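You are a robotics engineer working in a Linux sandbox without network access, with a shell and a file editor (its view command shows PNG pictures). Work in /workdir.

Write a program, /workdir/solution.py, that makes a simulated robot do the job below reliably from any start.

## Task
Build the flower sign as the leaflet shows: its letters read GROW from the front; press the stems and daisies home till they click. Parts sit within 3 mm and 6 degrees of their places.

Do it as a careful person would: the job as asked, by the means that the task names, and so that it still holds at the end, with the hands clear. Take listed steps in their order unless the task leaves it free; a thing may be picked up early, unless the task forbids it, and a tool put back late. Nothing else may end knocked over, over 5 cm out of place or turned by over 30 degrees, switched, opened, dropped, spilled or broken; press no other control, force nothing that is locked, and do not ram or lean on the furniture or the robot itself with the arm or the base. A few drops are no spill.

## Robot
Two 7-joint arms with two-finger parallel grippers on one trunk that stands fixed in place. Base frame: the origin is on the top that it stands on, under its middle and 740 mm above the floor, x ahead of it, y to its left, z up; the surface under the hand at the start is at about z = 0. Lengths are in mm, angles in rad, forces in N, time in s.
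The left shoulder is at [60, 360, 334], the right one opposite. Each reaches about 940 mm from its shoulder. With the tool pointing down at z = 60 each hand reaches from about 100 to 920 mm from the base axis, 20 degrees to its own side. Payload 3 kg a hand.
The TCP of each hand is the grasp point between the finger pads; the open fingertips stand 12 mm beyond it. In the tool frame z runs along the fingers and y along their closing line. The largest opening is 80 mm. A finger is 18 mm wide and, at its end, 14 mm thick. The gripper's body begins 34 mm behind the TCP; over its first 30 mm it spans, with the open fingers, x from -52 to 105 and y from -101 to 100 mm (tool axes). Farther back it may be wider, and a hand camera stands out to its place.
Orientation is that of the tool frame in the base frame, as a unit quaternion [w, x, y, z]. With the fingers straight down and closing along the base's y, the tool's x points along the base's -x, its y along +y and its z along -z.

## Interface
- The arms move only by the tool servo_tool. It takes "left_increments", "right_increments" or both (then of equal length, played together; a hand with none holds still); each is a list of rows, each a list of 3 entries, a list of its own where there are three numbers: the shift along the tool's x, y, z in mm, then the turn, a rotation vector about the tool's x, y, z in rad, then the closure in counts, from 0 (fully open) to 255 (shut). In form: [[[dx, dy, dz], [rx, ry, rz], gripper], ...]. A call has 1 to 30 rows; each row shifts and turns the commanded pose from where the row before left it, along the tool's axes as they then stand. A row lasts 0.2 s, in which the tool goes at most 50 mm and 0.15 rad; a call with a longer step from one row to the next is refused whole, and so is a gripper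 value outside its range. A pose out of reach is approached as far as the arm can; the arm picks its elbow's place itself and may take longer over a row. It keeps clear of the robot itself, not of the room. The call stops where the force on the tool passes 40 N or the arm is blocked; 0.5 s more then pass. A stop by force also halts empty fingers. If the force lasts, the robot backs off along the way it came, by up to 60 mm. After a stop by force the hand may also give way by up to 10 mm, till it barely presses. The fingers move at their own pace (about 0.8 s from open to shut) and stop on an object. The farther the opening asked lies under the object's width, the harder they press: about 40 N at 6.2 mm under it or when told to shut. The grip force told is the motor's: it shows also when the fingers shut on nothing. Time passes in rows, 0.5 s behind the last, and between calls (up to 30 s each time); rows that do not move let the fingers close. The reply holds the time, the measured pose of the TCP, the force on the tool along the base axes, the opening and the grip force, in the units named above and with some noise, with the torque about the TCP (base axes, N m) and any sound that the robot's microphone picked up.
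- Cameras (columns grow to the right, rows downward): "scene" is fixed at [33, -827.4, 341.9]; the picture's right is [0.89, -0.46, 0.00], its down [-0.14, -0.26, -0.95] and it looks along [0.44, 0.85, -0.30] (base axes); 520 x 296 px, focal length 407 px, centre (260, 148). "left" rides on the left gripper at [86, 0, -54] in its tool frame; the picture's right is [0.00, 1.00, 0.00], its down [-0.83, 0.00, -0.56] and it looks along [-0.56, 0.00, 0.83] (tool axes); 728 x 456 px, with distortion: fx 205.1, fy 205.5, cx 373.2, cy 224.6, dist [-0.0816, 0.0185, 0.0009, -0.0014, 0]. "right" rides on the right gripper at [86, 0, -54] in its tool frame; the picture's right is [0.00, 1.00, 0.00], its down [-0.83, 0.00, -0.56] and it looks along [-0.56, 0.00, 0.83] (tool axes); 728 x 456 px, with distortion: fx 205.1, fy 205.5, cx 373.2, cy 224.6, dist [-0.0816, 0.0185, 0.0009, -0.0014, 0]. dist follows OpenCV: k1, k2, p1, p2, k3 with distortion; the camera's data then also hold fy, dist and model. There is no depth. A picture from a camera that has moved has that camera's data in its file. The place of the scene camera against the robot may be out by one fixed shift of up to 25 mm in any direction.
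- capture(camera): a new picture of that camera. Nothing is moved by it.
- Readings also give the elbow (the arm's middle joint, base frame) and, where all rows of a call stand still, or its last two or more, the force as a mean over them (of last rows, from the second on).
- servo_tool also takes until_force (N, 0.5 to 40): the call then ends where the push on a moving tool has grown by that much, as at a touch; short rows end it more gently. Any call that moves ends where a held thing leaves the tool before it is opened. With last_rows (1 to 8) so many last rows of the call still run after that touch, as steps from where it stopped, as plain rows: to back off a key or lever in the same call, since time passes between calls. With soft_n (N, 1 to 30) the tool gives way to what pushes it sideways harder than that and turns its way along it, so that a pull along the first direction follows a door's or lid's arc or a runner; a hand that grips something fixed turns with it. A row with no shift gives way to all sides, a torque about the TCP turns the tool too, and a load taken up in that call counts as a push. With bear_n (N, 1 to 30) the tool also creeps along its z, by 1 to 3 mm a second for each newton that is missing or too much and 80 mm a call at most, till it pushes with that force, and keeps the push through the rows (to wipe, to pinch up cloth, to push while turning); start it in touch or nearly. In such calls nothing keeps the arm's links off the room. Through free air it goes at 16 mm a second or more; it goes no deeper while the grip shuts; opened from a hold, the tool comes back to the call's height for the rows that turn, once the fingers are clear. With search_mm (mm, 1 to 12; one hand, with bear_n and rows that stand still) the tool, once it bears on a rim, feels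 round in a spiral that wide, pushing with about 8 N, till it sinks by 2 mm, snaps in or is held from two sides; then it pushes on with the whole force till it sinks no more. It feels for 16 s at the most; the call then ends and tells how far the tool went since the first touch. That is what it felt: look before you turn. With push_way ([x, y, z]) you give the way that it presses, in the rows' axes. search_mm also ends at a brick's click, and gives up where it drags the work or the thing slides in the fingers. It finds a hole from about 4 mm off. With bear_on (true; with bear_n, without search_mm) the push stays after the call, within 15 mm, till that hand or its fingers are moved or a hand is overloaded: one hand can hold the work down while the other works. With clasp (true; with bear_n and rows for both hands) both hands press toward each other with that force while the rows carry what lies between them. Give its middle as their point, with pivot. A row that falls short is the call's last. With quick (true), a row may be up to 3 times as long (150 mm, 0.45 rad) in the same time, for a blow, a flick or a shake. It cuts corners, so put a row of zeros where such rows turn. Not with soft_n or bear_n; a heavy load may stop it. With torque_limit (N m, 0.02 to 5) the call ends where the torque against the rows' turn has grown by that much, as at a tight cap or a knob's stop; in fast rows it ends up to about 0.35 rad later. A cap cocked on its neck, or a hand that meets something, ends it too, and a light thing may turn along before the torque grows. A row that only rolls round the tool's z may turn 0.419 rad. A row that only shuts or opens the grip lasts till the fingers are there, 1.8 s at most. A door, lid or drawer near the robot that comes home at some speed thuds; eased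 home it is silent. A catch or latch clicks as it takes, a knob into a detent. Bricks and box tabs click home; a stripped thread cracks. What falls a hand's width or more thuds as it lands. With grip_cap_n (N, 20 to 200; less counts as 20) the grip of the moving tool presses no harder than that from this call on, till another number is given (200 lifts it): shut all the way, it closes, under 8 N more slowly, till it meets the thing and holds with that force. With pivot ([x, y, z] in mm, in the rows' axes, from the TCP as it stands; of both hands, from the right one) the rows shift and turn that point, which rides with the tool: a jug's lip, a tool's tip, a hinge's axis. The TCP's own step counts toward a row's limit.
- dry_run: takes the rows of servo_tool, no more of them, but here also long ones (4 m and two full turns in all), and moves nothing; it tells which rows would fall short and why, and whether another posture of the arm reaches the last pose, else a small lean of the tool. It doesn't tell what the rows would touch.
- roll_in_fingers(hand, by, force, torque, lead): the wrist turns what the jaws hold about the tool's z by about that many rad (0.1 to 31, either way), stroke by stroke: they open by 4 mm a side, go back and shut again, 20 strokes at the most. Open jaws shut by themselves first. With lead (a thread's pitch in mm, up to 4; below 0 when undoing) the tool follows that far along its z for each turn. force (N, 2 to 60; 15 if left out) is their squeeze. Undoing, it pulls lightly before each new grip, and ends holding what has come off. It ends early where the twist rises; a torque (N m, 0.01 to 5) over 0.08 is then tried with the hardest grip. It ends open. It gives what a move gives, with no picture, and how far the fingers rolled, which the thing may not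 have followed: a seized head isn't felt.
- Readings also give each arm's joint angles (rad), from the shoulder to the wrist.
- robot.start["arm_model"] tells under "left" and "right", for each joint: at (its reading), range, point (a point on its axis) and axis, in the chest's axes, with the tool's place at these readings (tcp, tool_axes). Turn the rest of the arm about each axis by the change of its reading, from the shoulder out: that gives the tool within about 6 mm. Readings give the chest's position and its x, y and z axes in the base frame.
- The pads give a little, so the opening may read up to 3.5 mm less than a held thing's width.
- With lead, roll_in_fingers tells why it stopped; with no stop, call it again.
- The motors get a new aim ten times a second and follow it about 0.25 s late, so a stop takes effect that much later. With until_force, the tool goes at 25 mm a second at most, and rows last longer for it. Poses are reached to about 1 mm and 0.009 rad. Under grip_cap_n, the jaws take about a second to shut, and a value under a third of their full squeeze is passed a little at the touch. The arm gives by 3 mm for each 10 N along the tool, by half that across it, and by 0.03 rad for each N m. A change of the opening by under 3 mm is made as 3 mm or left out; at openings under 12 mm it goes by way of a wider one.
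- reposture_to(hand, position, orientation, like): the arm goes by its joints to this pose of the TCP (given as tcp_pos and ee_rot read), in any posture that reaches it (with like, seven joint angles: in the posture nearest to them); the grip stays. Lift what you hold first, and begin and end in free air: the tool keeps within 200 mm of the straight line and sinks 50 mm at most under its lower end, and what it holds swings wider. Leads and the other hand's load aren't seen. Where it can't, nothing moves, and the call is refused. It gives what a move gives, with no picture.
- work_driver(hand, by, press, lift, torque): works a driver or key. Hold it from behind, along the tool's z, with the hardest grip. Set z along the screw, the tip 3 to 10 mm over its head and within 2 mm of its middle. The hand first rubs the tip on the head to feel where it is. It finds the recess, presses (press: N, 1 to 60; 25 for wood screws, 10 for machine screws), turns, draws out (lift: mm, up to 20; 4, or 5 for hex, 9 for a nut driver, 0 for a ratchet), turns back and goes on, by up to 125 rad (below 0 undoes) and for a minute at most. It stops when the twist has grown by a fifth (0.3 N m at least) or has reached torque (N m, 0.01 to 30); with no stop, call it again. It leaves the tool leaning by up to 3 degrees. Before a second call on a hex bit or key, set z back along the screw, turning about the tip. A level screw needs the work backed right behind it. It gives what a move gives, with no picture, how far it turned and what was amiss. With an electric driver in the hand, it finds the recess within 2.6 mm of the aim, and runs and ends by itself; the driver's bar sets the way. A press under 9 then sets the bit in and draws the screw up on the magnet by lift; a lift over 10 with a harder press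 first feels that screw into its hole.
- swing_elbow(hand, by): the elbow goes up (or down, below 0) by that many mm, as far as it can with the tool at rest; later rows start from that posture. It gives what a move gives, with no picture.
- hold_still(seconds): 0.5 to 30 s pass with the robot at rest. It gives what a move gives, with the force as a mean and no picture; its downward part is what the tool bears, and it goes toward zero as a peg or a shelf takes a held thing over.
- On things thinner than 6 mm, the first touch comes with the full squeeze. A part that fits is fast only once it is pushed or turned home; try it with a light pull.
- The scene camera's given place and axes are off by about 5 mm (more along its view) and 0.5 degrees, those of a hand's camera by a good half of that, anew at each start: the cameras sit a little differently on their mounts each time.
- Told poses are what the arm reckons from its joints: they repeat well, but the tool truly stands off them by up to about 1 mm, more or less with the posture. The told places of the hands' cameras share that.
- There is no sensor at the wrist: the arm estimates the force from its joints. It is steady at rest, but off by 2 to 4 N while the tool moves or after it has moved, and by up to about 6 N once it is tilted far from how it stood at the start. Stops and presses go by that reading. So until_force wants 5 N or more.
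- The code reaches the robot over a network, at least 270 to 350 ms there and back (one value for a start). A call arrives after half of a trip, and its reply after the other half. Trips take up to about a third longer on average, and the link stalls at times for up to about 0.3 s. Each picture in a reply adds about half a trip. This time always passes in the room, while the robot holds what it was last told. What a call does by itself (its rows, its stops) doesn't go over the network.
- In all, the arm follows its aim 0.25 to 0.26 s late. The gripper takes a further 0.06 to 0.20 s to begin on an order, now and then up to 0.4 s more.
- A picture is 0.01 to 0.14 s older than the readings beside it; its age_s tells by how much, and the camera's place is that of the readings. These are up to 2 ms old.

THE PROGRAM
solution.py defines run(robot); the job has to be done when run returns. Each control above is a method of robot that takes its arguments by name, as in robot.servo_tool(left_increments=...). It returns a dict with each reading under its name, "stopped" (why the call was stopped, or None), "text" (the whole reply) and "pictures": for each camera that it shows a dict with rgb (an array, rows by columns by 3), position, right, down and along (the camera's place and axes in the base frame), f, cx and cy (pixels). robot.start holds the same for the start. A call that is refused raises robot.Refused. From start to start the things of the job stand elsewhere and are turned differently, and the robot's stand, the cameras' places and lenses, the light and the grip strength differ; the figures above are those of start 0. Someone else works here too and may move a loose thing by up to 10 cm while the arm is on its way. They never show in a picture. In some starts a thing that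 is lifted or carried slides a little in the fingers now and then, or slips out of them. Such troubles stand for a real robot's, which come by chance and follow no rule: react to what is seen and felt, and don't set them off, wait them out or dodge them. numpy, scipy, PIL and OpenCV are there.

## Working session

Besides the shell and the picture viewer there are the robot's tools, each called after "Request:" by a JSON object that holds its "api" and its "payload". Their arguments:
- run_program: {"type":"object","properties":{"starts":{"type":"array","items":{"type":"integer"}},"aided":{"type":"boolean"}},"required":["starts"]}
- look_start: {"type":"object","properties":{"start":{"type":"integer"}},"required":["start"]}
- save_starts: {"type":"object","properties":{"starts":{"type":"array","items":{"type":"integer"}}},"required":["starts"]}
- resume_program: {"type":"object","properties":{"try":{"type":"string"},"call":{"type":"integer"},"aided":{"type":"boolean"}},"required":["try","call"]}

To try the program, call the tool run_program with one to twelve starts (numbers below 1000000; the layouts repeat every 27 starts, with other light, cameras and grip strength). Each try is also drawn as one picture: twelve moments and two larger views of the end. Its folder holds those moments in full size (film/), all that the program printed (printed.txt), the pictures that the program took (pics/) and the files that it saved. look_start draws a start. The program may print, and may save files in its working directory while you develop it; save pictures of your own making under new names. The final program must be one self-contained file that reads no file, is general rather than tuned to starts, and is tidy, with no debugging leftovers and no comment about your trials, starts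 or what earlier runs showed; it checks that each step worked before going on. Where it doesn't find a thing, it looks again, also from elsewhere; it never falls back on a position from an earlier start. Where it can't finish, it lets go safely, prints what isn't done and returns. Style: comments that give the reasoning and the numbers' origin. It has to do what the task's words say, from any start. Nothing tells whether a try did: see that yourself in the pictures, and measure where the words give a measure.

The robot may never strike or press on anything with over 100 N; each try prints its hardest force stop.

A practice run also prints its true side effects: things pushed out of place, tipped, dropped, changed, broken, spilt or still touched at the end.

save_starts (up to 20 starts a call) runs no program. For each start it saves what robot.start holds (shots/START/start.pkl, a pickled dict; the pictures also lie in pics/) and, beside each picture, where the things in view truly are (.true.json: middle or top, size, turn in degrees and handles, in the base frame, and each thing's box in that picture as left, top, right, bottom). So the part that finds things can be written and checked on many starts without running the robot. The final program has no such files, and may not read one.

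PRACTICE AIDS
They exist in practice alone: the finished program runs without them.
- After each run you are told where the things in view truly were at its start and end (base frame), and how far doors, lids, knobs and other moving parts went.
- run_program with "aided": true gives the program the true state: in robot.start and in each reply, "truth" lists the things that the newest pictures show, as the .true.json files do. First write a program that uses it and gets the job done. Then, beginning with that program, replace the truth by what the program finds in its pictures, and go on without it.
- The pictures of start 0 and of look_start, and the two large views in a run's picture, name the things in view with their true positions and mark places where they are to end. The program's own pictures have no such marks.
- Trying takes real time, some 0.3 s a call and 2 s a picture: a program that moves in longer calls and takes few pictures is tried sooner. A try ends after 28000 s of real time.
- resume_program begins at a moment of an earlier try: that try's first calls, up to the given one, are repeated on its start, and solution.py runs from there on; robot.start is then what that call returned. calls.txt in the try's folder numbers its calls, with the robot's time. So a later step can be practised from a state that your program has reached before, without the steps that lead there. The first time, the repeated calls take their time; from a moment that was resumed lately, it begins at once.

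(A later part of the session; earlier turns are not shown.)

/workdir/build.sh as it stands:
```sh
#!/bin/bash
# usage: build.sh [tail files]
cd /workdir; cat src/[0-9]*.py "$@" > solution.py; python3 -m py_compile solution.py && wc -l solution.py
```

```bash
cd /workdir; cat src/75_sight.py src/78_plan.py
```

```text
# --------------------------------------------------------------------------------------------
# Knowing where the things are.
# --------------------------------------------------------------------------------------------

# A true pose has a match of 0.3 to 0.7, as not every edge has contrast; a wrong one under 0.2.
FOUND, CLEARLY_FOUND = 0.23, 0.38
FLAT, FREE = np.array([1.0, 1, 0, 0, 0, 1]), np.ones(6)
RESTING = np.array([8, 8, 0.3, 0.015, 0.015, 0.2])  # a part leans a little in its holder
STANDING = np.array([25, 25, 0.01, 1e-4, 1e-4, 0.5])
ANYHOW = np.array([8, 8, 8, 0.3, 0.3, 0.3])
# Between flat pads a part can only slide along them and pitch about the closing line (tool axes).
HELD = np.array([0.8, 0.15, 0.8, 0.005, 0.02, 0.005])
SLID = np.array([5, 0.3, 5, 0.02, 0.3, 0.02])
# How a thing that stands still may seem to have moved, from the errors of the told tool pose.
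SEEMING = np.array([1.5, 1.5, 0.5, 0.002, 0.002, 0.005])
NEAR_REACHES = (14, 7, 4, 2)
NOTHING = Fit(None, 0.0, 0, None)


def best_of(fits):
    return max(fits, key=lambda found: found.match, default=NOTHING)


class Sight:
    def __init__(self, kit, arms):
        self.kit, self.arms = kit, arms

    def solids(self, *but):
        for arm in self.arms:
            if arm.part is not None:
                arm.part.pose = arm.pose @ arm.hold
        for part in self.kit.parts:
            if part.fitted and self.kit.plinth.pose is not None:
                part.pose = self.kit.plinth.pose @ part.seat
        return self.kit.solids(but=but)

    def fit(self, thing, pose, views, spreads, reaches=None):
        """A fit whose match is marked down where few lines back it, or where it is free to tilt."""
        reaches = reaches or ((8, 4, 2) if isinstance(thing, Part) else (20, 12, 7, 4, 2))
        found = fit(thing.shape, pose, views, self.solids(thing), spreads, reaches)
        return found._replace(match=found.match * min(1, found.length / 60) * (0.88 if spreads is ANYHOW else 1))

    def find(self, thing, views, near=None, radius=np.inf):
        """The best fit that the pictures offer for the thing. Its own pose is not used."""
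        # A stem would readily fit the edges of the other one, so that is given a wide berth.
        others = [part.pose @ column(20, part.length) for part in self.kit.stems if thing in self.kit.stems
                  and part is not thing and part.pose is not None]
        solids = np.concatenate([FEET, FIXED, *self.solids(thing), *others])

        def is_possible(poses):
            middles = poses[:, :3] @ [*thing.shape.middle, 1]
            free = ball_gaps(np.pad(middles, ((0, 0), (0, 1))), solids).min(axis=0) > 2
            within = (middles[:, 0] > -130) & (middles[:, 0] < 720) & (np.abs(middles[:, 1]) < 1000)
            return free & within & (near is None or norm((middles - near)[:, :2]) < radius)

        def best_from(poses, spreads):
            fits = [self.fit(thing, pose @ twin, views, spreads) for pose in poses for twin in thing.twins]
            return best_of(found for found in fits if is_possible(found.pose[None])[0])

        search = ColourSearch(thing.shape, views, self.solids(thing), is_possible)
        stages = [(thing.rests, FLAT, STANDING)]
        if isinstance(thing, Part):
            stages = [(thing.rests[:1], FLAT, RESTING), (thing.rests[1:], FLAT, RESTING), (thing.rests, FREE, ANYHOW)]
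        results = []
        for rests, freedom, spreads in stages:
            best = best_from(search.climb(search.seeds(np.array(rests), 900), freedom, 5), spreads)
            # Colour places a thing only roughly, and the fit may then have caught the wrong edges.
            for step in (0.2, 0.15, 0.1):
                if 0.5 * FOUND < best.match < 1.15 * CLEARLY_FOUND:
                    best = best_of([best, best_from(search.jostled([best.pose] * (6 // len(thing.twins)), freedom, step), spreads)])
            results.append(best)
            if best.match > CLEARLY_FOUND:
                break
        return best_of(results)

    def calibrate(self, views):
        """Finds the plinth, and from it and the pads where the cameras sit. Returns whether it did."""
        plinth = self.kit.plinth
        plinth.pose = self.find(plinth, views).pose
        if plinth.pose is not None:
            calibrate(self.arms, views, self.kit, [plinth], (16, 10, 6, 3, 2, 2))
            found = best_of(self.fit(plinth, plinth.pose @ twin, views, STANDING, (3, 2)) for twin in plinth.twins)
            plinth.pose = found.pose if found.match > CLEARLY_FOUND else None
        return plinth.pose is not None

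    def find_lost(self, views):
        """Looks for all that has no pose, the plainest things first."""
        kit = self.kit
        # The holders look alike, and the W is nearly as blue as the table: they need a hint.
        hints = {kit.letter_holder: (kit.letters, 75), kit.flower_holder: (kit.stems, 75), kit.letters[3]: (kit.letters, 150)}
        for thing in [kit.leaflet, kit.plinth, *kit.letters[:3], *kit.stems, *hints, *kit.pots, *kit.daisies]:
            near, radius = None, np.inf
            if thing in hints:
                loose = [part.middle() for part in hints[thing][0] if part.pose is not None and not part.fitted]
                if thing.last_pose is not None:
                    near, radius = thing.middle(), 250
                elif loose:
                    near, radius = np.mean(loose, axis=0), hints[thing][1]
            if thing.pose is None and (near is not None or thing not in hints):
                found = self.find(thing, views, near, radius)
                if isinstance(thing, Part) and thing.last_pose is not None and kit.plinth.pose is not None:
                    found = best_of([found, self.fit_at_seat(thing, views)])  # it may have slipped into its place
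                if found.match > FOUND:
                    # Once letters hide its slots, the plinth looks the same either way round.
                    turned_little = thing is kit.plinth and any(part.fitted for part in kit.letters)
                    thing.pose = nearest(found.pose @ thing.twins, thing.last_pose) if turned_little else found.pose
                    thing.inspected = False

    def refit(self, thing, views):
        """The fit from where the thing is thought to be."""
        spreads = RESTING if isinstance(thing, Part) else STANDING * [0.15, 0.15, 1, 1, 1, 0.05]
        twins = thing.twins if thing in self.kit.daisies else [np.eye(4)]
        return best_of(self.fit(thing, thing.pose @ twin, views, spreads, NEAR_REACHES) for twin in twins)

    def confirm(self, thing, view):
        """Measures anew where a thing is. If it has moved, so may others: it is then given as lost."""
        found = self.refit(thing, [view])
        if found.match < FOUND or norm(apply(found.pose, thing.shape.middle) - thing.middle()) > 8:
            thing.lose()
            raise Trouble(f"the {thing.name} does not show at its place")
        thing.pose = found.pose

    def lose_moved(self, views):
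        """Has those things lost that should show in the pictures, and don't do so at their place."""
        held = [arm.part for arm in self.arms]
        for thing in self.kit.things:
            if thing.pose is not None and thing not in held and not getattr(thing, "fitted", False):
                found = self.refit(thing, views)
                moved_by = norm(apply(found.pose, thing.shape.middle) - thing.middle())
                if found.length > 60 and (found.match < 0.8 * FOUND or moved_by > 4 + 0.06 * thing.shape.radius):
                    thing.lose()

    def from_here(self, thing, view):
        """A thing's pose as one picture has it, taking on the error of the told tool pose there."""
        return fit(thing.shape, thing.pose, [view], self.solids(thing), SEEMING, (4, 3, 2), held=True).pose

    def measure_hold(self, arm, view):
        """Measures how the part sits in the fingers. Returns whether it showed there at all."""
        part = arm.part
        frame = view.tool @ turn(np.arctan2(arm.hold[0, 2], arm.hold[2, 2]) * Y)  # z along the part
        twins, spin = (part.twins, [0, 0, 0, 0, 0, 0.1]) if part.kind == "daisy" else (spins(1), 0)

        def fit_from(spreads, slide=0.0, pitch=0.0):
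            starts = view.tool @ shift(z=slide) @ turn(pitch * Y) @ arm.hold @ twins
            return best_of(fit(part.shape, start, [view], self.solids(part), spreads + spin, NEAR_REACHES, frame, held=True)
                           for start in starts)

        kept, slid = fit_from(HELD), fit_from(SLID)
        if max(kept.match, slid.match) < CLEARLY_FOUND:
            slid = best_of([slid] + [fit_from(SLID, slide, pitch) for slide in (0, 8) for pitch in (-0.6, -0.35, -0.15, 0.15, 0.35, 0.6)])
        found = slid if slid.match > 1.1 * kept.match else kept
        if found.match > FOUND:
            arm.hold = inv(view.tool) @ found.pose
        return found.match > FOUND

    def fit_at_seat(self, part, views):
        """The fit at a part's seat. A letter is taken to face the wrong way only if that fits clearly better."""
        spreads = [1.5, 1.5, 1.5, 0.03, 0.03, 0.03 if part.kind == "letter" else 0.15]
        right, *turned = (self.fit(part, self.kit.plinth.pose @ part.seat @ twin, views, spreads, (6, 3, 2)) for twin in part.twins)
        return best_of([right] + [found for found in turned if part.kind != "letter" or found.match > 1.15 * right.match])

    def is_seated(self, part, pose):
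        """By the task's measure: within 3 mm and 6 degrees of its place."""
        seat = self.kit.plinth.pose @ part.seat
        distance, angle = apart(nearest(seat @ part.spins, pose), pose)
        tilt = np.arccos(min(1, pose[2, 2]))
        return distance < 3 and (angle if part.kind == "letter" else tilt) < np.radians(6)

    def shows_seated(self, part, views):
        found = self.fit_at_seat(part, views)
        return found.match > FOUND and self.is_seated(part, found.pose)

    def bare_table(self, views):
        """Points of the table top round which the pictures show nothing else for a hand's width."""
        points = np.array([(x, y, 0.0) for x in range(0, 700, 40) for y in range(-880, 900, 40)])
        patch = np.concatenate([spins(16) @ [radius, 0, 0, 0] for radius in (0, 15, 30, 45, 60)])[:, :3]
        bare = np.zeros(len(points), bool)
        for view in views:
            pixels = view.pixels(points[:, None] + patch)
            bare |= np.all(view.frames(pixels) & (sample(view.colour_maps[COLOUR_NUMBER["table"]], pixels) > 40), axis=1)
        return points[bare]


# --------------------------------------------------------------------------------------------
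# Planning: which arm takes a part with which grasp, and where it looks from.
# --------------------------------------------------------------------------------------------

NO_LOAD = boxes()
TOWERS = np.concatenate([FOOT[side] @ column(75, 400) for side in SIDES])  # the arms' upright parts
# A place for a part, in the frame of a base (None: the table), and how deep the part goes in there.
Spot = namedtuple("Spot", "base pose entry is_seat", defaults=[False])
# A way to take or leave a part, and the spot that it is taken to. Costs under EASY are everyday work.
Option = namedtuple("Option", "cost side grasp station spot", defaults=[None])
EASY = 3.3


def pose_of(spot):
    return spot.pose if spot.base is None else spot.base.pose @ spot.pose


def opening_for(grasp):
    return min(80.0, grasp.width + 9)


def grasp_of(arm):
    return Grasp(inv(arm.hold), arm.opening + 1, 0.0)


def raised(side, point):
    """An arm out of the way: nearly upright, its shoulder's narrow side toward the point."""
    way = inv(FOOT[side])[:2, 3] + point[:2]
    return np.array([np.arctan2(way[1], way[0]) * SIGN[side][0], -0.25, 0, 0.7, 0, 1.6, 0])


class Planner:
    def __init__(self, kit, arms, sight):
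        self.kit, self.arms, self.sight = kit, arms, sight
        self.shunned = {side: [] for side in SIDES}  # stations where work went wrong
        self.unseen = [boxes((-1000, 1000, -1000, 1000, 0, 250))]  # kept out of till the table has been seen
        self.bare_table = np.zeros((0, 3))  # points where the pictures showed nothing but the top

    def room(self, side, but=(), clear_of=None):
        """The room of one arm, with the other as it stands or raised clear of a point."""
        other = self.arms[OTHER[side]]
        held = [arm.part for arm in self.arms.values()]
        posture = other.posture if clear_of is None else raised(other.side, clear_of)
        return Room(side, self.sight.solids(*but, *held) + self.unseen, posture, other.boxes(), self.shunned[side])

    def viewpoint(self, thing, point, distance, dislike):
        """The best arm and station for a picture of a point; dislike rates the directions of view."""
        best = None
        solids = np.concatenate([FIXED, TOWERS, *self.sight.solids(thing, *[arm.part for arm in self.arms.values()])])
        for side, arm in self.arms.items():
            tools = np.concatenate([spins(24) @ turn(np.radians(lean) * Y) @ DOWN for lean in (-15, 0, 15, 34)])
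            cameras = tools @ arm.mount
            ways = cameras[:, :3, 2]
            tools[:, :3, 3] = point - distance * ways - cameras[:, :3, 3]
            room = self.room(side, clear_of=point)
            # An arm that holds a part does the looking itself: to make way it would have to lift it high.
            costs = dislike(ways) + 4.0 * (box_ranges(point, -ways, solids) < distance) + 6.0 * (self.arms[OTHER[side]].part is not None)
            free = room.hand_gap(tools, arm.boxes()) > TRAVEL_GAP + 10
            station = best_station(room, tools[free], tools[free], costs[free], arm.boxes(), NO_LOAD, arm.posture)
            if station:
                cost = station.cost + 0.002 * norm(arm.pose[:3, 3] - point)
                best = Option(cost, side, None, station) if best is None or cost < best.cost else best
        return best

    def station(self, side, part, pose, grasp):
        """The best way for one arm to take or leave the part at a pose with this grasp, or None."""
        works = part.levelled(pose) @ part.spins @ grasp.pose
        works = works[works[:, 2, 2] < 0.1]
        if not len(works) or norm(pose[:2, 3] - FOOT[side][:2, 3]) > 1000:
            return None
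        room = self.room(side, but=[part], clear_of=pose[:3, 3])
        hand, load = hand_boxes(opening_for(grasp)), inv(grasp.pose) @ part.solids
        works = works[box_gaps(works[:, None] @ hand, GUARDS) > SELF_GAP]
        gap = room.hand_gap(works, hand)
        works, gap = works[gap > WORK_GAP], gap[gap > WORK_GAP]
        lift = np.zeros(len(works))
        for up in range(25, 260, 20):
            waiting = np.nonzero((lift == 0) & (gap > WORK_GAP))[0]
            if len(waiting):
                higher = shift(z=up) @ works[waiting]
                gap[waiting] = np.minimum(gap[waiting], room.hand_gap(higher, hand))
                free = room.hand_gap(higher, np.concatenate([hand, load])) > TRAVEL_GAP + 2
                free &= box_gaps(higher[:, None] @ hand, pose @ part.solids) > TRAVEL_GAP + 2
                lift[waiting[free]] = up * (up > 40)
        works, gap, lift = (values[(lift > 0) & (gap > WORK_GAP)] for values in (works, gap, lift))
        hovers = works.copy()
        hovers[:, 2, 3] += lift
        lean = np.arccos(np.clip(-works[:, 2, 2], -1, 1))
        costs = 0.5 * np.maximum(0, 1 - gap / 8) + 0.8 * lean
        return best_station(room, works, hovers, costs, hand, load, self.arms[side].posture)

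    def options(self, part, pose):
        """All arms and grasps that work at the pose, the best first."""
        grasps = part.grasps if pose[2, 2] > np.cos(0.15) else part.grasps + part.odd_grasps
        found = [(side, grasp, self.station(side, part, pose, grasp)) for side in SIDES for grasp in grasps]
        return sorted((Option(station.cost + grasp.cost, side, grasp, station) for side, grasp, station in found if station),
                      key=lambda option: option.cost)

    def seat(self, part):
        return Spot(self.kit.plinth, part.seat, part.entry, True)

    def best_to(self, spot, part, options, limit=np.inf):
        """The best of the options whose grasp also works at the spot, with the cost of both; or None."""
        best = None
        for option in options:
            if option.cost + option.grasp.cost + 0.2 < limit:
                station = self.station(option.side, part, pose_of(spot), option.grasp)
                if station and option.cost + option.grasp.cost + station.cost < limit:
                    limit = option.cost + option.grasp.cost + station.cost
                    best = option._replace(cost=limit, spot=spot)
        return best

    def handiest(self, spots, part, sides):
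        """The free ones of the spots, those first that are open and at a good reach for these arms."""
        rated = []
        for spot in spots:
            pose = pose_of(spot)
            gap = box_gaps((pose @ part.solids)[None], np.concatenate([FEET, FIXED[1:], *self.sight.solids(part, spot.base)]))[0]
            if gap > (30 if spot.base is None else 8):
                rated.append((sum((norm(pose[:2, 3] - FOOT[side][:2, 3]) - 480) ** 2 for side in sides) - 500 * gap, spot))
        return [spot for _, spot in sorted(rated, key=lambda pair: pair[0])]

    def table_spots(self, part, sides, poses, count):
        """The poses at so many places on the bare table that lie well apart."""
        chosen = []
        for spot in self.handiest([Spot(None, shift(*point), 0.0) for point in self.bare_table], part, sides):
            if len(chosen) < count and all(apart(spot.pose, other)[0] > 90 for other in chosen):
                chosen.append(spot.pose)
        return [Spot(None, place @ pose, 0.0) for place in chosen for pose in poses]

    def spots(self, part, sides):
        """Free places where the part can be stood, the best first."""
        kit = self.kit
        if part.kind == "letter":
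            slots = [(kit.letter_holder, shift(x, y, HOLDER_TOP)) for x in (-47, 0, 47) for y in (-35, 35)]
            slots += [(kit.plinth, other.seat) for other in kit.letters if {part.name, other.name} == {"G", "O"}]  # same tenon
            slots = [Spot(base, pose @ twin, TENON) for base, pose in slots for twin in part.twins]
        else:
            slots = [Spot(kit.flower_holder, shift(x, 40, HOLDER_PLATE), 20.0) for x in (-40, 40) if part.kind == "stem"]
        slots = self.handiest([slot for slot in slots if slot.base.pose is not None], part, sides)
        if part.kind == "letter":  # at a pinch it stands on its tenons
            return slots + self.table_spots(part, sides, shift(z=TENON) @ spins(6), 3)
        return slots if part.kind == "stem" else self.table_spots(part, sides, spins(1), 12)

    def relay(self, part, takes, limit=np.inf):
        """The best of the takes to a spot from which a new grasp gets the part to its seat; or None."""
        leaves, best = takes and self.options(part, pose_of(self.seat(part))), None
        for spot in self.spots(part, (takes[0].side, leaves[0].side)) if leaves else []:
            trouble = 3.0 if spot.base is None and part.kind == "letter" else 1.0
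            second = self.best_to(spot, part, leaves[:10], limit - trouble)
            first = second and self.best_to(spot, part, takes[:16], limit - trouble)
            if first:
                limit = max(first.cost, second.cost) + trouble
                best = first._replace(cost=limit)
                if limit < EASY + 1:
                    break
        return best

    def lay_down(self, part, takes):
        """The best of the takes to lay a fallen part on the open table, where there is room for a better grasp."""
        for lay in part.lays if takes else []:
            for spot in self.table_spots(part, SIDES, spins(4) @ lay, 3):
                found = self.best_to(spot, part, takes[:16])
                if found:
                    return found._replace(cost=found.cost + 5)
        return None

    def take(self, part):
        """The best way to take a part toward its seat, or None."""
        takes = self.options(part, part.pose)
        direct = self.best_to(self.seat(part), part, takes)
        if direct and direct.cost < EASY + 1:
            return direct
        return self.relay(part, takes, direct.cost if direct else np.inf) or direct or (None if part.is_upright() else self.lay_down(part, takes))

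    def order(self, parts):
        """The parts in an order in which none shuts out a later one, and the hardest is about easiest."""
        places = [part.pose for part in parts]

        @functools.cache
        def cost(part, place, later):
            for other in parts:
                other.fitted = other is not part and other not in dict(later)
            for other, its_place in later + ((part, place),):
                other.pose = places[its_place]
            take = self.take(part)
            return take.cost if take else np.inf

        def search(pending, limit):
            for i, (part, place) in enumerate(pending):
                later = pending[:i] + pending[i + 1:]
                rest = search(later, limit) if cost(part, place, later) < limit else None
                if rest is not None:
                    return [(part, place)] + rest
            return None if pending else []

        def crowding(pair):  # a seat near an arm's foot leaves the hand few choices, so it is tried first
            return min(norm(pose_of(self.seat(pair[0]))[:2, 3] - FOOT[side][:2, 3]) for side in SIDES)

        # The pots are alike, so either may go on either stem.
        shares = itertools.permutations(range(len(parts))) if parts[0].kind == "pot" else [range(len(parts))]
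        starts = [tuple(sorted(zip(parts, share), key=crowding)) for share in shares]
        found = next(filter(None, (search(start, limit) for limit in (EASY, 4.3, 5.5, 7, 10, 100) for start in starts)), None)
        for part, place in found or starts[0]:
            part.fitted, part.pose = False, places[place]
        if not found:
            raise Trouble("no way was found to bring the " + " and the ".join(part.name for part in parts) + " into place")
        return [part for part, _ in found]

    def new_spot(self, arm, toward_seat):
        """Where the held part can go as it is held: its seat, a spot for a new grasp, or any spot."""
        part = arm.part
        held = [Option(0.0, arm.side, grasp_of(arm), None)]
        found = toward_seat and (self.best_to(self.seat(part), part, held) or self.relay(part, held))
        found = found or next(filter(None, (self.best_to(spot, part, held) for spot in self.spots(part, [arm.side]))), None)
        found = found or self.lay_down(part, held)
        if not found:
            raise Trouble(f"there is no place where the {part.name} can be set down")
        return found.spot
```

```bash
cd /workdir; cat src/65_view.py src/70_fit.py src/72_search.py; cat dev.py
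```

```text
# --------------------------------------------------------------------------------------------
# Pictures.
# --------------------------------------------------------------------------------------------

def box_ranges(eye, rays, solids):
    """How far each unit ray goes till it meets one of the boxes."""
    to_box = np.moveaxis(inv(solids)[:, :3], 1, 0)
    start, way = (to_box @ [*eye, 1])[..., None], to_box[..., :3] @ rays.T + 1e-12
    middle, half = -start / way, 1 / np.abs(way)
    enter, leave = functools.reduce(np.maximum, middle - half), functools.reduce(np.minimum, middle + half)
    return np.where((enter < leave) & (enter > 0), enter, np.inf).min(axis=0, initial=np.inf)


def ball_ranges(eye, rays, balls):
    along = rays @ (balls[:, :3] - eye).T
    chord = balls[:, 3] ** 2 - norm(balls[:, :3] - eye) ** 2 + along ** 2
    return np.where((chord > 0) & (along > 0), along - np.sqrt(np.abs(chord)), np.inf).min(axis=1)


def sample(image, pixels):
    flat = pixels.reshape(-1, pixels.shape[-2] or 1, 2).astype(np.float32)
    values = cv2.remap(image, flat, None, cv2.INTER_LINEAR, borderMode=cv2.BORDER_REPLICATE) if flat.size else np.zeros(0)
    return values.reshape(pixels.shape[:-1] + image.shape[2:])


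def distort(flat, distortion):
    k1, k2, p1, p2, k3 = distortion
    r = dot(flat, flat)[..., None]
    return flat * (1 + r * (k1 + r * (k2 + r * k3)) + 2 * flat @ [[p2], [p1]]) + r * [p2, p1]


@functools.lru_cache
def ray_table(size, focal, centre, distortion):
    """The ray through each pixel, in the camera's axes."""
    flat = aim = (np.stack(np.meshgrid(*map(np.arange, size)), axis=-1) - centre) / focal
    for _ in range(12):
        flat = flat + 0.7 * (aim - distort(flat, distortion))
    return np.pad(flat, ((0, 0), (0, 0), (0, 1)), constant_values=1).astype(np.float32)


def chroma(rgb):
    logs = np.log(rgb + 8)  # the 8 keeps the grain of dark places from counting
    return logs[..., ::2] - logs[..., 1:2]


class View:
    """A picture from a hand's camera, with the robot as it then stood."""

    def __init__(self, picture, arm, arms):
        self.arm, self.tool, self.opening = arm, arm.pose, arm.opening
        self.rgb = picture["rgb"].astype(np.float32)
        self.focal = np.array([picture["f"], picture["fy"]])
        self.centre = np.array([picture["cx"], picture["cy"]])
        self.distortion = picture["dist"]
        self.size = np.array(self.rgb.shape[1::-1])
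        self.ray_table = ray_table(*map(tuple, (self.size, self.focal, self.centre, self.distortion)))
        self.balls = np.concatenate([limb_balls(a.side, link_frames(a.side, a.posture))[0, LINK <= (5 if a is arm else 7)]
                                     for a in arms]) + [0, 0, 0, 10]
        self.solids = np.concatenate([FIXED[1:], FEET, arm.pose @ hand_boxes(arm.opening)[[0, 5, 6, 7, 8]]]
                                     + [a.pose @ hand_boxes(a.opening) for a in arms if a is not arm])
        self.balance()

    def balance(self):
        """Takes the exposure from the table top, and the camera's colour cast from it and the wood.

        Glare moves those two colours opposite ways, so it cancels in their mean.
        """
        pixels = np.stack(np.meshgrid(np.arange(4, self.size[0], 5), np.arange(4, 300, 5)), axis=-1).reshape(-1, 2)
        rays, eye = self.rays(pixels), self.pose[:3, 3]
        spots = eye - rays * eye[2] / np.minimum(rays[:, 2:], -1e-3)
        rgb = self.rgb[pixels[:, 1], pixels[:, 0]]
        casts = chroma(rgb) - np.array([COLOURS["table"], COLOURS["wood"]])[:, None]
        table, wood = (norm(spots - [280, 0, 0]) < 600) & (norm(casts - self.arm.cast) < 0.17)
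        self.brightness = np.median(rgb[table if table.sum() > 200 else ...].max(axis=1))
        if table.sum() > 800 and wood.sum() > 80:
            self.arm.cast = (np.median(casts[0, table], axis=0) + np.median(casts[1, wood], axis=0)) / 2
        self.cast = self.arm.cast.astype(np.float32)

    def chances(self, rgb):
        """For each pixel value the chance of each of the COLOURS."""
        tint = chroma(rgb) - self.cast
        along, across = tint @ HUES.T - DEPTHS, tint @ (HUES[:, ::-1] * np.float32([1, -1])).T
        off = (along / SPREAD_ALONG) ** 2 + (across / SPREAD_ACROSS) ** 2
        near = 1 / (1 + off / 8)
        odds = np.square(np.square(near)) * near / (SPREAD_ALONG * SPREAD_ACROSS)
        light = functools.reduce(np.maximum, np.moveaxis(rgb, -1, 0)) / self.brightness
        odds[..., COLOUR_NUMBER["dark"]] /= 1 + (light / 0.75) ** 8
        chances = odds / (odds @ np.ones((len(COLOURS), 1), np.float32) + 0.5)
        chances[..., COLOUR_NUMBER["white"]] *= 1 - 1 / (1 + (light / 0.8) ** 6)
        for name, likes in BLURS_INTO.items():
            chances[..., COLOUR_NUMBER[name]] += sum(share * chances[..., COLOUR_NUMBER[like]] for like, share in likes.items())
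        return chances

    def colour_maps(self):
        return np.moveaxis(200 * self.chances(cv2.GaussianBlur(self.rgb, (0, 0), 0.6)), 2, 0).astype(np.uint8)

    @property
    def pose(self):
        """The camera is taken to ride on the told tool, so that errors of that pose cancel in moves."""
        return self.tool @ self.arm.mount @ self.arm.camera_error

    def pixels(self, points):
        """Where points show; those behind the camera fall far outside the picture."""
        local = (points - self.pose[:3, 3]) @ self.pose[:3, :3]
        return distort(np.clip(local[..., :2] / np.maximum(local[..., 2:], 1e-3), -5, 5), self.distortion) * self.focal + self.centre

    def rays(self, pixels):
        return unit(sample(self.ray_table, pixels)) @ self.pose[:3, :3].T

    def frames(self, pixels, border=4):
        inside = np.abs(pixels - (self.size - 1) / 2) < self.size / 2 - border
        return inside[..., 0] & inside[..., 1]

    def free_range(self, rays, solids):
        eye = self.pose[:3, 3]
        return np.minimum(box_ranges(eye, rays, np.concatenate([self.solids, *solids])), ball_ranges(eye, rays, self.balls))

    def coarse_sight(self):
        """The rays through every third pixel, and how far the robot lets them go."""
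        pixels = np.stack(np.meshgrid(*[np.arange(1, size, 3) for size in self.size]), axis=-1)
        rays = self.rays(pixels)
        return rays, np.array([self.free_range(row, []) for row in rays])

    def range_map(self, solids):
        rays, ranges = self.coarse_sight
        for solid in solids:
            ranges = np.minimum(ranges, box_ranges(self.pose[:3, 3], rays.reshape(-1, 3), solid).reshape(ranges.shape))
        return cv2.resize(np.minimum(ranges, 1e4).astype(np.float32), tuple(self.size), interpolation=cv2.INTER_NEAREST)


# Points on the lines that a shape should show: where they are on it, the direction across the
# line in the picture, and the colours' numbers behind and ahead in that direction (-1: background).
Lines = namedtuple("Lines", "view points across behind ahead")


def lines_of(shape, pose, view, solids, most=240):
    """The shape's outline and colour borders, as far as the robot and the solids leave them in view."""
    eye = apply(inv(pose), view.pose[:3, 3])
    facing = dot(shape.normals, eye - shape.triangles[:, 0]) > 0
    a, b = shape.line_faces.T
    shown = (facing[a] != facing[b]) | (facing[a] & shape.differ(a, b))
    points = shape.line_points[shown]
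    pixels = view.pixels(apply(pose, points))
    steps = view.pixels(apply(pose, points + shape.line_steps[shown])) - pixels
    run = np.cumsum(np.append(0, np.minimum(norm(steps), 10) * view.frames(pixels)))[1:]
    total = run.max(initial=0)
    chosen = np.unique(np.searchsorted(run, np.arange(0.5, total, max(1.5, total / most))))
    points, pixels, across = points[chosen], pixels[chosen], unit(steps[chosen]) @ [[0, -1], [1, 0]]
    ranges = norm(points - eye)
    sides = np.array([-across, across])
    faces, far = shape.first_hits(eye, view.rays(pixels + 0.6 * sides).reshape(-1, 3) @ pose[:3, :3])
    free = view.free_range(view.rays(pixels + 1.5 * sides).reshape(-1, 3), solids)
    faces, far, free = (values.reshape(2, -1) for values in (faces, far, free))
    good = np.all((far > 0.9 * ranges) & (free > 0.985 * ranges - 1), axis=0) & np.any(far < 1.1 * ranges, axis=0)
    good &= shape.differ(*faces) | (np.minimum(*faces) < 0)
    return Lines(view, points[good], across[good], *np.append(shape.colours, -1)[faces[:, good]])


# --------------------------------------------------------------------------------------------
# Fitting shapes to pictures. A twist is a small shift and turn (six numbers) in some frame.
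# --------------------------------------------------------------------------------------------

STEP = 0.5  # px between samples across a line
# How far a told tool pose is off from one posture to the next: "up to about 1 mm".
POSTURE_ERROR = np.array([0.6, 0.6, 0.6, 0.0015, 0.0015, 0.0015])
# How far a camera is off its mount: "a good half" of 5 mm and 0.5 degrees, and more along its view.
MOUNT_ERROR = np.array([3.0, 3.0, 5.0, 0.008, 0.008, 0.008])


def twisted(twist):
    return shift(*twist[:3]) @ turn(twist[3:])


def twist_of(pose):
    return np.append(pose[:3, 3], turn_vector(pose))


def find_edges(lines, pose, reach):
    """For each point of the lines: how many px across it the picture shows its edge, and how plainly.

    An edge is a steep change that has the right colours on its two sides.
    """
    view, across = lines.view, lines.across[:, None]
    offsets = np.arange(-reach - 4, reach + 4.01, STEP)
    track = view.pixels(apply(pose, lines.points))[:, None] + offsets[:, None] * across
    along = across @ [[0, 1], [-1, 0]]
    rgb = sum(sample(view.rgb, track + aside * along) for aside in (-1, 0, 1)) / 3
    light = rgb @ np.full(3, 1 / 3, np.float32)
    slope = norm(np.roll(rgb, -1, axis=1) - np.roll(rgb, 1, axis=1)) / (light.mean(axis=1, keepdims=True) + 20)
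    chances = view.chances(rgb)
    behind, ahead = (chances[np.arange(len(rgb)), :, colour] for colour in (lines.behind, lines.ahead))
    behind, ahead = (np.where(colour[:, None] < 0, 1 - 0.7 * other, own)
                     for colour, own, other in ((lines.behind, behind, ahead), (lines.ahead, ahead, behind)))
    behind, ahead = ((np.roll(chance, 3 * way, axis=1) + np.roll(chance, 6 * way, axis=1)) / 2
                     for chance, way in ((behind, 1), (ahead, -1)))
    # A hole is told by being darker than what is round it.
    darkening = np.clip(8 * np.log((np.roll(light, 2, axis=1) + 8) / (np.roll(light, -2, axis=1) + 8)), -1, 1)
    behind = np.where(lines.behind[:, None] == COLOUR_NUMBER["dark"], np.maximum(-darkening, 0), behind)
    ahead = np.where(lines.ahead[:, None] == COLOUR_NUMBER["dark"], np.maximum(darkening, 0), ahead)
    peaks = (slope >= np.roll(slope, 1, axis=1)) & (slope >= np.roll(slope, -1, axis=1)) & (np.abs(offsets) <= reach)
    plain = peaks * slope / (slope + 0.1) * (0.1 + 0.9 * behind) * (0.1 + 0.9 * ahead)
    best = np.argmax(plain / (1 + (offsets / reach) ** 2), axis=1)
    near = np.clip(best[:, None] + np.arange(-2, 3), 0, len(offsets) - 1)
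    weights = np.take_along_axis(slope, near, axis=1) ** 2 + 1e-9
    weights -= 0.9 * weights.min(axis=1, keepdims=True)
    return dot(weights, offsets[near]) / weights.sum(axis=1), plain[np.arange(len(rgb)), best]


def edge_rates(lines, pose, frame):
    """By how many px each point moves across its line for a twist of the shape in that frame."""
    points = apply(pose, lines.points)
    pixels = lines.view.pixels(points + 0.1 * np.vstack([np.zeros(3), frame[:3, :3].T])[:, None])
    pull = dot(pixels[1:] - pixels[0], lines.across).T / 0.1
    return np.hstack([pull, np.cross(apply(inv(frame), points), pull)])


def solve_twists(equations, spreads, offsets, scale):
    """The twists that best meet the edges, are small against their spreads and undo the offsets.

    Each equation stands for one picture: rates for the twists, rates for the error of the arm's
    posture (None if that doesn't enter), the edges' offsets and their weights. Edges that
    disagree by much more than the scale lose their say. Returns the twists and their spreads.
    """
    count = len(spreads)
    spreads = np.concatenate([spreads] + [POSTURE_ERROR] * len(equations))
    rates = []
    for i, (shared, own, _, _) in enumerate(equations):
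        rates.append(np.pad(shared, ((0, 0), (0, len(spreads) - count))))
        if own is not None:
            rates[-1][:, count + 6 * i:count + 6 * i + 6] = own
    rates = np.concatenate(rates) * spreads
    misses, weights = (np.concatenate([equation[k] for equation in equations]) for k in (2, 3))
    prior = -np.pad(offsets, (0, len(spreads) - count)) / spreads
    twists = np.zeros(len(spreads))
    for width in (3 * scale, 1.5 * scale, scale, scale):
        # Neighbouring points err alike, so each counts as if it were good to about 1 px only.
        weighted = rates.T * weights / (1 + ((misses - rates @ twists) / width) ** 2) ** 2 / max(1, scale ** 2)
        spread = np.linalg.inv(weighted @ rates + np.eye(len(spreads)))
        twists = spread @ (weighted @ misses + prior)
    return (twists * spreads)[:count], (np.sqrt(np.diag(spread)) * spreads)[:count]


# A fit: the pose, the share of the lines that the pictures confirm, how many px of line that is
# out of, and how uncertain the pose is.
Fit = namedtuple("Fit", "pose match length spread")


def fit(shape, pose, views, solids, spreads, reaches=(6, 3, 2), frame=None, held=False):
    """Moves a shape till its lines lie on the pictures' edges; spreads say how far it may go.

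    The spreads count in the frame, which is level at the shape's origin if none is given.
    """
    frame = on_table(*pose[:2, 3], 0, pose[2, 3]) if frame is None else frame
    start, spread, match, length = pose, np.array(spreads, float), 0.0, 0.0
    for reach in reaches:
        seen = [lines for lines in (lines_of(shape, pose, view, solids) for view in views) if len(lines.points) > 3]
        views = [lines.view for lines in seen]
        if not seen:
            return Fit(pose, 0.0, 0.0, spread)
        edges = [find_edges(lines, pose, reach) for lines in seen]
        rates = [edge_rates(lines, pose, frame) for lines in seen]
        twist, spread = solve_twists([(rate, None if held else edge_rates(lines, pose, lines.view.tool), *edge)
                                      for lines, rate, edge in zip(seen, rates, edges)],
                                     spreads, twist_of(inv(frame) @ pose @ inv(start) @ frame), 0.3 + reach / 6)
        pose = frame @ twisted(twist) @ inv(frame) @ pose
        agreement = np.concatenate([plain / (1 + ((miss - rate @ twist) / 1.2) ** 4) for rate, (miss, plain) in zip(rates, edges)])
        match, length = agreement.mean(), len(agreement)
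    return Fit(pose, match, length, spread)


def pad_lines(view):
    """The borders of the dark finger pads that the camera sees, in the tool frame."""
    x, y, back, tip = 9.4, view.opening / 2 + 9.3, -5.7, 8.6  # measured on calibrated pictures
    corners = np.array([(x, y - 7, tip), (x, y, tip), (x, y, back), (-x, y, back), (-x, y - 7, back)])
    points = np.linspace(corners[:-1], corners[1:], 12)[2:-2].reshape(-1, 3)
    steps = np.tile(unit(np.diff(corners, axis=0)), (8, 1))
    points, steps = np.vstack([points, points * [1, -1, 1]]), np.vstack([steps, steps * [-1, 1, -1]])
    along = unit(view.pixels(apply(view.tool, points + steps)) - view.pixels(apply(view.tool, points)))
    return Lines(view, points, along @ [[0, -1], [1, 0]], np.full(len(points), COLOUR_NUMBER["dark"]), np.full(len(points), -1))


def calibrate(arms, views, kit, things, reaches):
    """Finds where the cameras truly sit, and with that anew where the things stand on the table.

    The pads are near and tell mostly a camera's shift; the things are far and tell its turn.
    """
    spreads = np.concatenate([MOUNT_ERROR] * len(arms) + [[20, 20, 1e-3, 1e-6, 1e-6, 0.2]] * len(things))
    for reach in reaches:
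        equations = []
        frames = [shift(*thing.pose[:3, 3]) for thing in things]
        for view in views:
            targets = [(lines_of(thing.shape, thing.pose, view, kit.solids(but=[thing])), thing.pose) for thing in things]
            parts = []
            for k, (lines, pose) in enumerate(targets + [(pad_lines(view), view.tool)] * (view.opening > 70)):
                if len(lines.points) > 3:
                    rates = np.zeros((len(lines.points), len(arms) + len(things), 6))
                    rates[:, arms.index(view.arm)] = -edge_rates(lines, pose, view.pose)
                    if k < len(things):
                        rates[:, len(arms) + k] = edge_rates(lines, pose, frames[k])
                    parts.append((rates.reshape(len(rates), -1), edge_rates(lines, pose, view.tool) * (k < len(things)),
                                  *find_edges(lines, pose, reach)))
            if parts:
                equations.append([np.concatenate(column) for column in zip(*parts)])
        offsets = np.concatenate([twist_of(arm.camera_error) for arm in arms] + [np.zeros(6 * len(things))])
        twists, spread = (values.reshape(-1, 6) for values in solve_twists(equations, spreads, offsets, 0.3 + reach / 6))
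        for arm, twist in zip(arms, twists):
            arm.camera_error = arm.camera_error @ twisted(twist)
        for thing, frame, twist in zip(things, frames, twists[len(arms):]):
            thing.pose = frame @ twisted(twist) @ inv(frame) @ thing.pose
    return spread[:len(arms)]


class ColourSearch:
    """Looks for the poses at which a shape's main colour shows in the pictures."""

    def __init__(self, shape, views, solids, is_possible):
        self.shape, self.views, self.is_possible, self.random = shape, views, is_possible, np.random.default_rng(0)
        colours = shape.colours[shape.probe_faces]
        colour = np.bincount(colours).argmax()
        self.probes, self.normals = shape.probes[colours == colour], shape.normals[shape.probe_faces[colours == colour]]
        self.ranges = [view.range_map(solids) for view in views]
        self.evidence = []
        for view in views:
            # A wide stretch of the colour, such as the floor or the table top, counts for nothing.
            shown = view.colour_maps[colour].astype(np.float32) / 200
            width = int(3.5 * shape.radius * view.focal[0] / max(view.pose[2, 3], 100))
            self.evidence.append(shown - 0.25 - 0.75 * cv2.blur(shown, (width, width)))

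    def seeds(self, rests, count):
        """Poses, each one of the rests turned and shifted on the table, with a probe on a likely pixel."""
        found = []
        for view, evidence, ranges in zip(self.views, self.evidence, self.ranges):
            likely = np.argwhere(evidence > 0.1)
            rows, columns = likely[self.random.integers(len(likely), size=count if len(likely) else 0)].T
            poses = spins(360)[self.random.integers(360, size=len(rows))] @ self.random.choice(rests, len(rows))
            probes = (poses[:, :3, :3] @ self.random.choice(self.probes, len(rows))[..., None])[..., 0] + poses[:, :3, 3]
            rays, eye = view.rays(np.column_stack([columns, rows])), view.pose[:3, 3]
            far = (probes[:, 2] - eye[2]) / np.minimum(rays[:, 2], -1e-3)
            poses[:, :2, 3] += (eye + far[:, None] * rays - probes)[:, :2]
            found.append(poses[(far > 0) & (far < ranges[rows, columns])])
        found = np.concatenate(found)
        return found[self.is_possible(found)]

    def scores(self, poses):
        points = self.probes @ poses[:, :3, :3].transpose(0, 2, 1) + poses[:, None, :3, 3]
        normals = self.normals @ poses[:, :3, :3].transpose(0, 2, 1)
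        total = np.zeros(len(poses))
        for view, evidence, ranges in zip(self.views, self.evidence, self.ranges):
            to_eye, pixels = view.pose[:3, 3] - points, view.pixels(points)
            far = norm(to_eye)
            weights = np.maximum(0, dot(normals, to_eye)) / far ** 2
            total += np.sum(weights * sample(evidence, pixels) * view.frames(pixels) * (far < sample(ranges, pixels) + 3), axis=1)
        return total * self.is_possible(poses)

    def distinct(self, poses, scores, count):
        """The best poses that put the shape at clearly different places."""
        order = np.argsort(-scores)[:400]
        order = order[scores[order] > 0]
        marks = self.probes[::7] @ poses[order, :3, :3].transpose(0, 2, 1) + poses[order, None, :3, 3]
        middles, sizes = marks.mean(axis=1), marks.std(axis=1)
        open_ones, chosen = np.ones(len(order), bool), []
        while open_ones.any() and len(chosen) < count:
            i = np.argmax(open_ones)
            chosen.append(order[i])
            open_ones &= norm(middles - middles[i]) + 2 * norm(sizes - sizes[i]) > 0.2 * self.shape.radius + 2
        return poses[chosen]

    def jostled(self, poses, freedom, step):
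        """The poses, each shifted and turned about the shape's middle by about so many of its radii."""
        poses = np.array(poses)
        twists = self.random.normal(size=(len(poses), 6)) * freedom * step
        turned = Rotation.from_rotvec(1.5 * twists[:, 3:]).as_matrix() @ poses[:, :3, :3]
        poses[:, :3, 3] += self.shape.radius * twists[:, :3] + (poses[:, :3, :3] - turned) @ self.shape.middle
        poses[:, :3, :3] = turned
        return poses

    def climb(self, poses, freedom, count):
        """The best few poses near the given ones, by random steps that get shorter."""
        for keep, step in ((4 * count, 0.2), (4 * count, 0.12), (2 * count, 0.08), (2 * count, 0.05), (count, 0.03), (count, 0.02)):
            poses = self.distinct(poses, self.scores(poses), keep) if len(poses) else poses
            if not len(poses):
                break
            trials = np.concatenate([poses[None], [self.jostled(poses, freedom, step) for _ in range(24)]])
            best = self.scores(trials.reshape(-1, 4, 4)).reshape(len(trials), -1).argmax(axis=0)
            poses = trials[best, np.arange(len(poses))]
        return poses


# ---- development hooks ----
import pickle, time, json, os, traceback
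np.set_printoptions(precision=2,suppress=True,linewidth=220)
_LOG=open('log.txt','w'); _T0=time.time()
def log(*a): _print(*a,file=_LOG,flush=True)
_print=print
def print(*a): _print(*a); log('PRINT',*a)
class Spy:
    def __init__(s,r): s._r=r; s.start=r.start; s.Refused=r.Refused; s.n=0; s.clock=0; s.truth=r.start.get('truth'); s.npic=0; s.last=None
    def __getattr__(s,name):
        f=getattr(s._r,name)
        def g(**kw):
            s.n+=1
            short={k:(len(v) if 'increments' in k else v) for k,v in kw.items() if k not in('position','orientation','like','push_way')}
            try: d=f(**kw)
            except s.Refused as e:
                log('  #%d'%s.n,name,short,'REFUSED',str(e)[:300]); raise
            s.clock=d.get('clock',s.clock)
            if 'truth' in d: s.truth=d['truth']
            side=kw.get('hand') or ('left' if 'left_increments' in kw else 'right')
            if name=='capture': s.last=d['pictures'][kw['camera']]; return d
            if name=='hold_still' and not d.get('heard'): return d
            extra={k:(v[:250] if isinstance(v,str) else v) for k,v in d.items() if not k.startswith(('left_','right_','chest','text','truth','pictures','clock','head','stopped in','stops so')) and 'joints allow' not in k and v is not None}
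            if name=='dry_run': log('  #%d'%s.n,'dry',side[0],extra or 'ok'); return d
            q=np.array(d[side+'_joint angles'])
            log('  #%d %.1f'%(s.n,s.clock),name[:5],short,np.array(d[side+'_tcp_pos']),'F',np.array(d[side+'_contact_force']),'w',d[side+'_grip_width'],d[side+'_grasp_force'],'q',q,('dq %.2f'%np.abs(q-kw['like']).max() if 'like' in kw else ''),extra or '')
            return d
        return g
NAMES={'G':'gee letter','R':'ar letter','O':'oh letter','W':'double-u letter','plinth':'sign plinth'}
def tname(p): return NAMES.get(p.name) or {'pot':'little pot','daisy':'daisy head'}.get(getattr(p,'kind',''),p.name)
def centre(p): return np.array([0,0,14.]) if 'flower holder' in p.name else np.array([0,0,133.]) if p.name=='leaflet' else p.solids[0,:3,3]
B=None
def err(p,pose):
    if pose is None or not B.robot.truth: return ''
    c=apply(pose,centre(p)); L=[t for t in B.robot.truth if t['name']==tname(p)]
    if not L: return 'no truth'
    t=min(L,key=lambda t:norm(t['centre']-c)); dy=(np.degrees(heading(pose))-t['yaw']+180)%360-180
    return 'err %s tilt %.1f/%s'%(np.round(c-t['centre'],1),np.degrees(np.arccos(min(1,pose[2,2]))),t['tilt'])+(' dyaw %.1f'%dy if getattr(p,'kind','letter')=='letter' else '')
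def wrap(cls,name,after=None,before=None):
    old=getattr(cls,name)
    def new(self,*a,**k):
        if before: before(self,*a,**k)
        t=time.process_time(); r=old(self,*a,**k)
        if after: after(self,r,time.process_time()-t,*a,**k)
        return r
    setattr(cls,name,new)
def _look(b,v,t,arm):
    R=b.robot; n=R.npic; R.npic+=1
    st=dict(side=arm.side,pic=R.last,truth=R.truth,arms={s:dict(pose=a.pose,posture=a.posture,opening=a.opening,part=a.part and a.part.name,hold=a.hold,mount=a.mount,camera_error=a.camera_error,cast=a.cast) for s,a in b.arms.items()},
            poses={t.name:t.pose for t in b.kit.things},fitted=[p.name for p in b.kit.parts if p.fitted])
    pickle.dump(st,open('view%03d.pkl'%n,'wb')); log('  #%d view%03d'%(R.n,n),arm.side)
wrap(Scout,'look',_look)
wrap(Sight,'refit',lambda s,r,t,th,views:log('   refit',th.name,'m %.2f n %d'%(r.match,r.length),'moved',np.round(apply(r.pose,th.shape.middle)-th.middle(),1),err(th,r.pose)))
wrap(Sight,'find',lambda s,r,t,th,*a:log('   find',th.name,'m %.2f n %d %.1fs'%(r.match,r.length,t),r.pose is not None and r.pose[:3,3].round(),err(th,r.pose)))
wrap(Sight,'from_here',lambda s,r,t,th,v:log('   here',th.name,np.round(twist_of(inv(th.pose)@r)*[1,1,1,57,57,57],2)))
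wrap(Sight,'fit_at_seat',lambda s,r,t,p,v:log('   seat',p.name,'m %.2f n %d'%(r.match,r.length),np.round(twist_of(inv(s.kit.plinth.pose@p.seat)@r.pose)*[1,1,1,57,57,57],1),s.is_seated(p,r.pose)))
_H=[None]; _FITS=[]; _fit=fit
def fit(*a,**k):
    r=_fit(*a,**k); _FITS.append(r.match); return r
def _mh0(s,arm,v): _H[0]=arm.hold; _FITS.clear()
def _mh(s,r,t,arm,v):
    d=twist_of(arm.hold@inv(_H[0]))*[1,1,1,57,57,57]; log('   hold',arm.part.name,r,'m',np.round(_FITS[:6],2),'foot moved',np.round(arm.hold[:3,3]-_H[0][:3,3],1),'pitch %.1f'%d[4],err(arm.part,arm.pose@arm.hold))
wrap(Sight,'measure_hold',_mh,_mh0)
wrap(Scout,'inspect',lambda s,r,t,p:log('   inspected',p.name,np.round(_FITS[:12],2),err(p,p.pose)),lambda s,p:(log('INSPECT',p.name),_FITS.clear()))
wrap(Scout,'review',lambda s,r,t,*a:r and log('DOUBTED',[p.name for p in r]),lambda s,ps,v:log('REVIEW',[p.name for p in ps] if len(ps)<2 else len(ps)))
wrap(Scout,'get_overview',lambda s,r,t:log('OVERVIEW %.0fs'%t,'missing',[p.name for p in s.kit.things if p.pose is None],'bare',len(s.planner.bare_table),'cam',[np.round(twist_of(a.camera_error)*[1,1,1,57,57,57],1) for a in s.arms.values()]))
wrap(Planner,'order',lambda s,r,t,ps:log('ORDER',[p.name for p in r],'%.0fs'%t))
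def desc(t): return '%s%s%.0f%s cost %.1f'%(t.side[0],'w' if t.grasp.width>50 else '',np.degrees(np.arcsin(t.grasp.pose[2,0])),'@' if abs(t.grasp.pose[0,3])>9 else '',t.cost)
wrap(Builder,'take_up',None,lambda s,p,t:log('=== TAKE',p.name,desc(t),'' if t.spot.is_seat else 'RELAY','real %.0f'%(time.time()-_T0)))
wrap(Builder,'put_down',lambda s,r,t,a,spot:log('=== DONE'),lambda s,a,spot:log('=== PUT',a.part.name,'seat' if spot.is_seat else ('spot',spot.base and spot.base.name,spot.pose[:3,3])))
_move=Arm.move
def _mv(self,*poses,**k):
    r=_move(self,*poses,**k)
    if k.get('until_force')==13: log('LEFT',self.part.name,'%.1f'%(self.pose[2,3]-poses[-1][2,3]-1.5),'of',self.part.entry,r.get('heard') or '')
    if k.get('until_force',0)>19: log('PRESS',k['until_force'],r.get('heard') or '')
    return r
Arm.move=_mv
_init=Builder.__init__
def _bi(self,robot):
    global B
    B=self; _init(self,robot)
Builder.__init__=_bi
_run=run
def run(robot):
    robot=Spy(robot); pickle.dump(robot.start,open('start.pkl','wb'))
    try: _run(robot)
    except Exception: log(traceback.format_exc()); raise
    log('END real %.0f cpu %.0f clock %.0f calls %d pics %d'%(time.time()-_T0,time.process_time(),robot.clock,robot.n,robot.npic))
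```

```bash
cd /workdir; ./build.sh
```

```text
2044 solution.py
```

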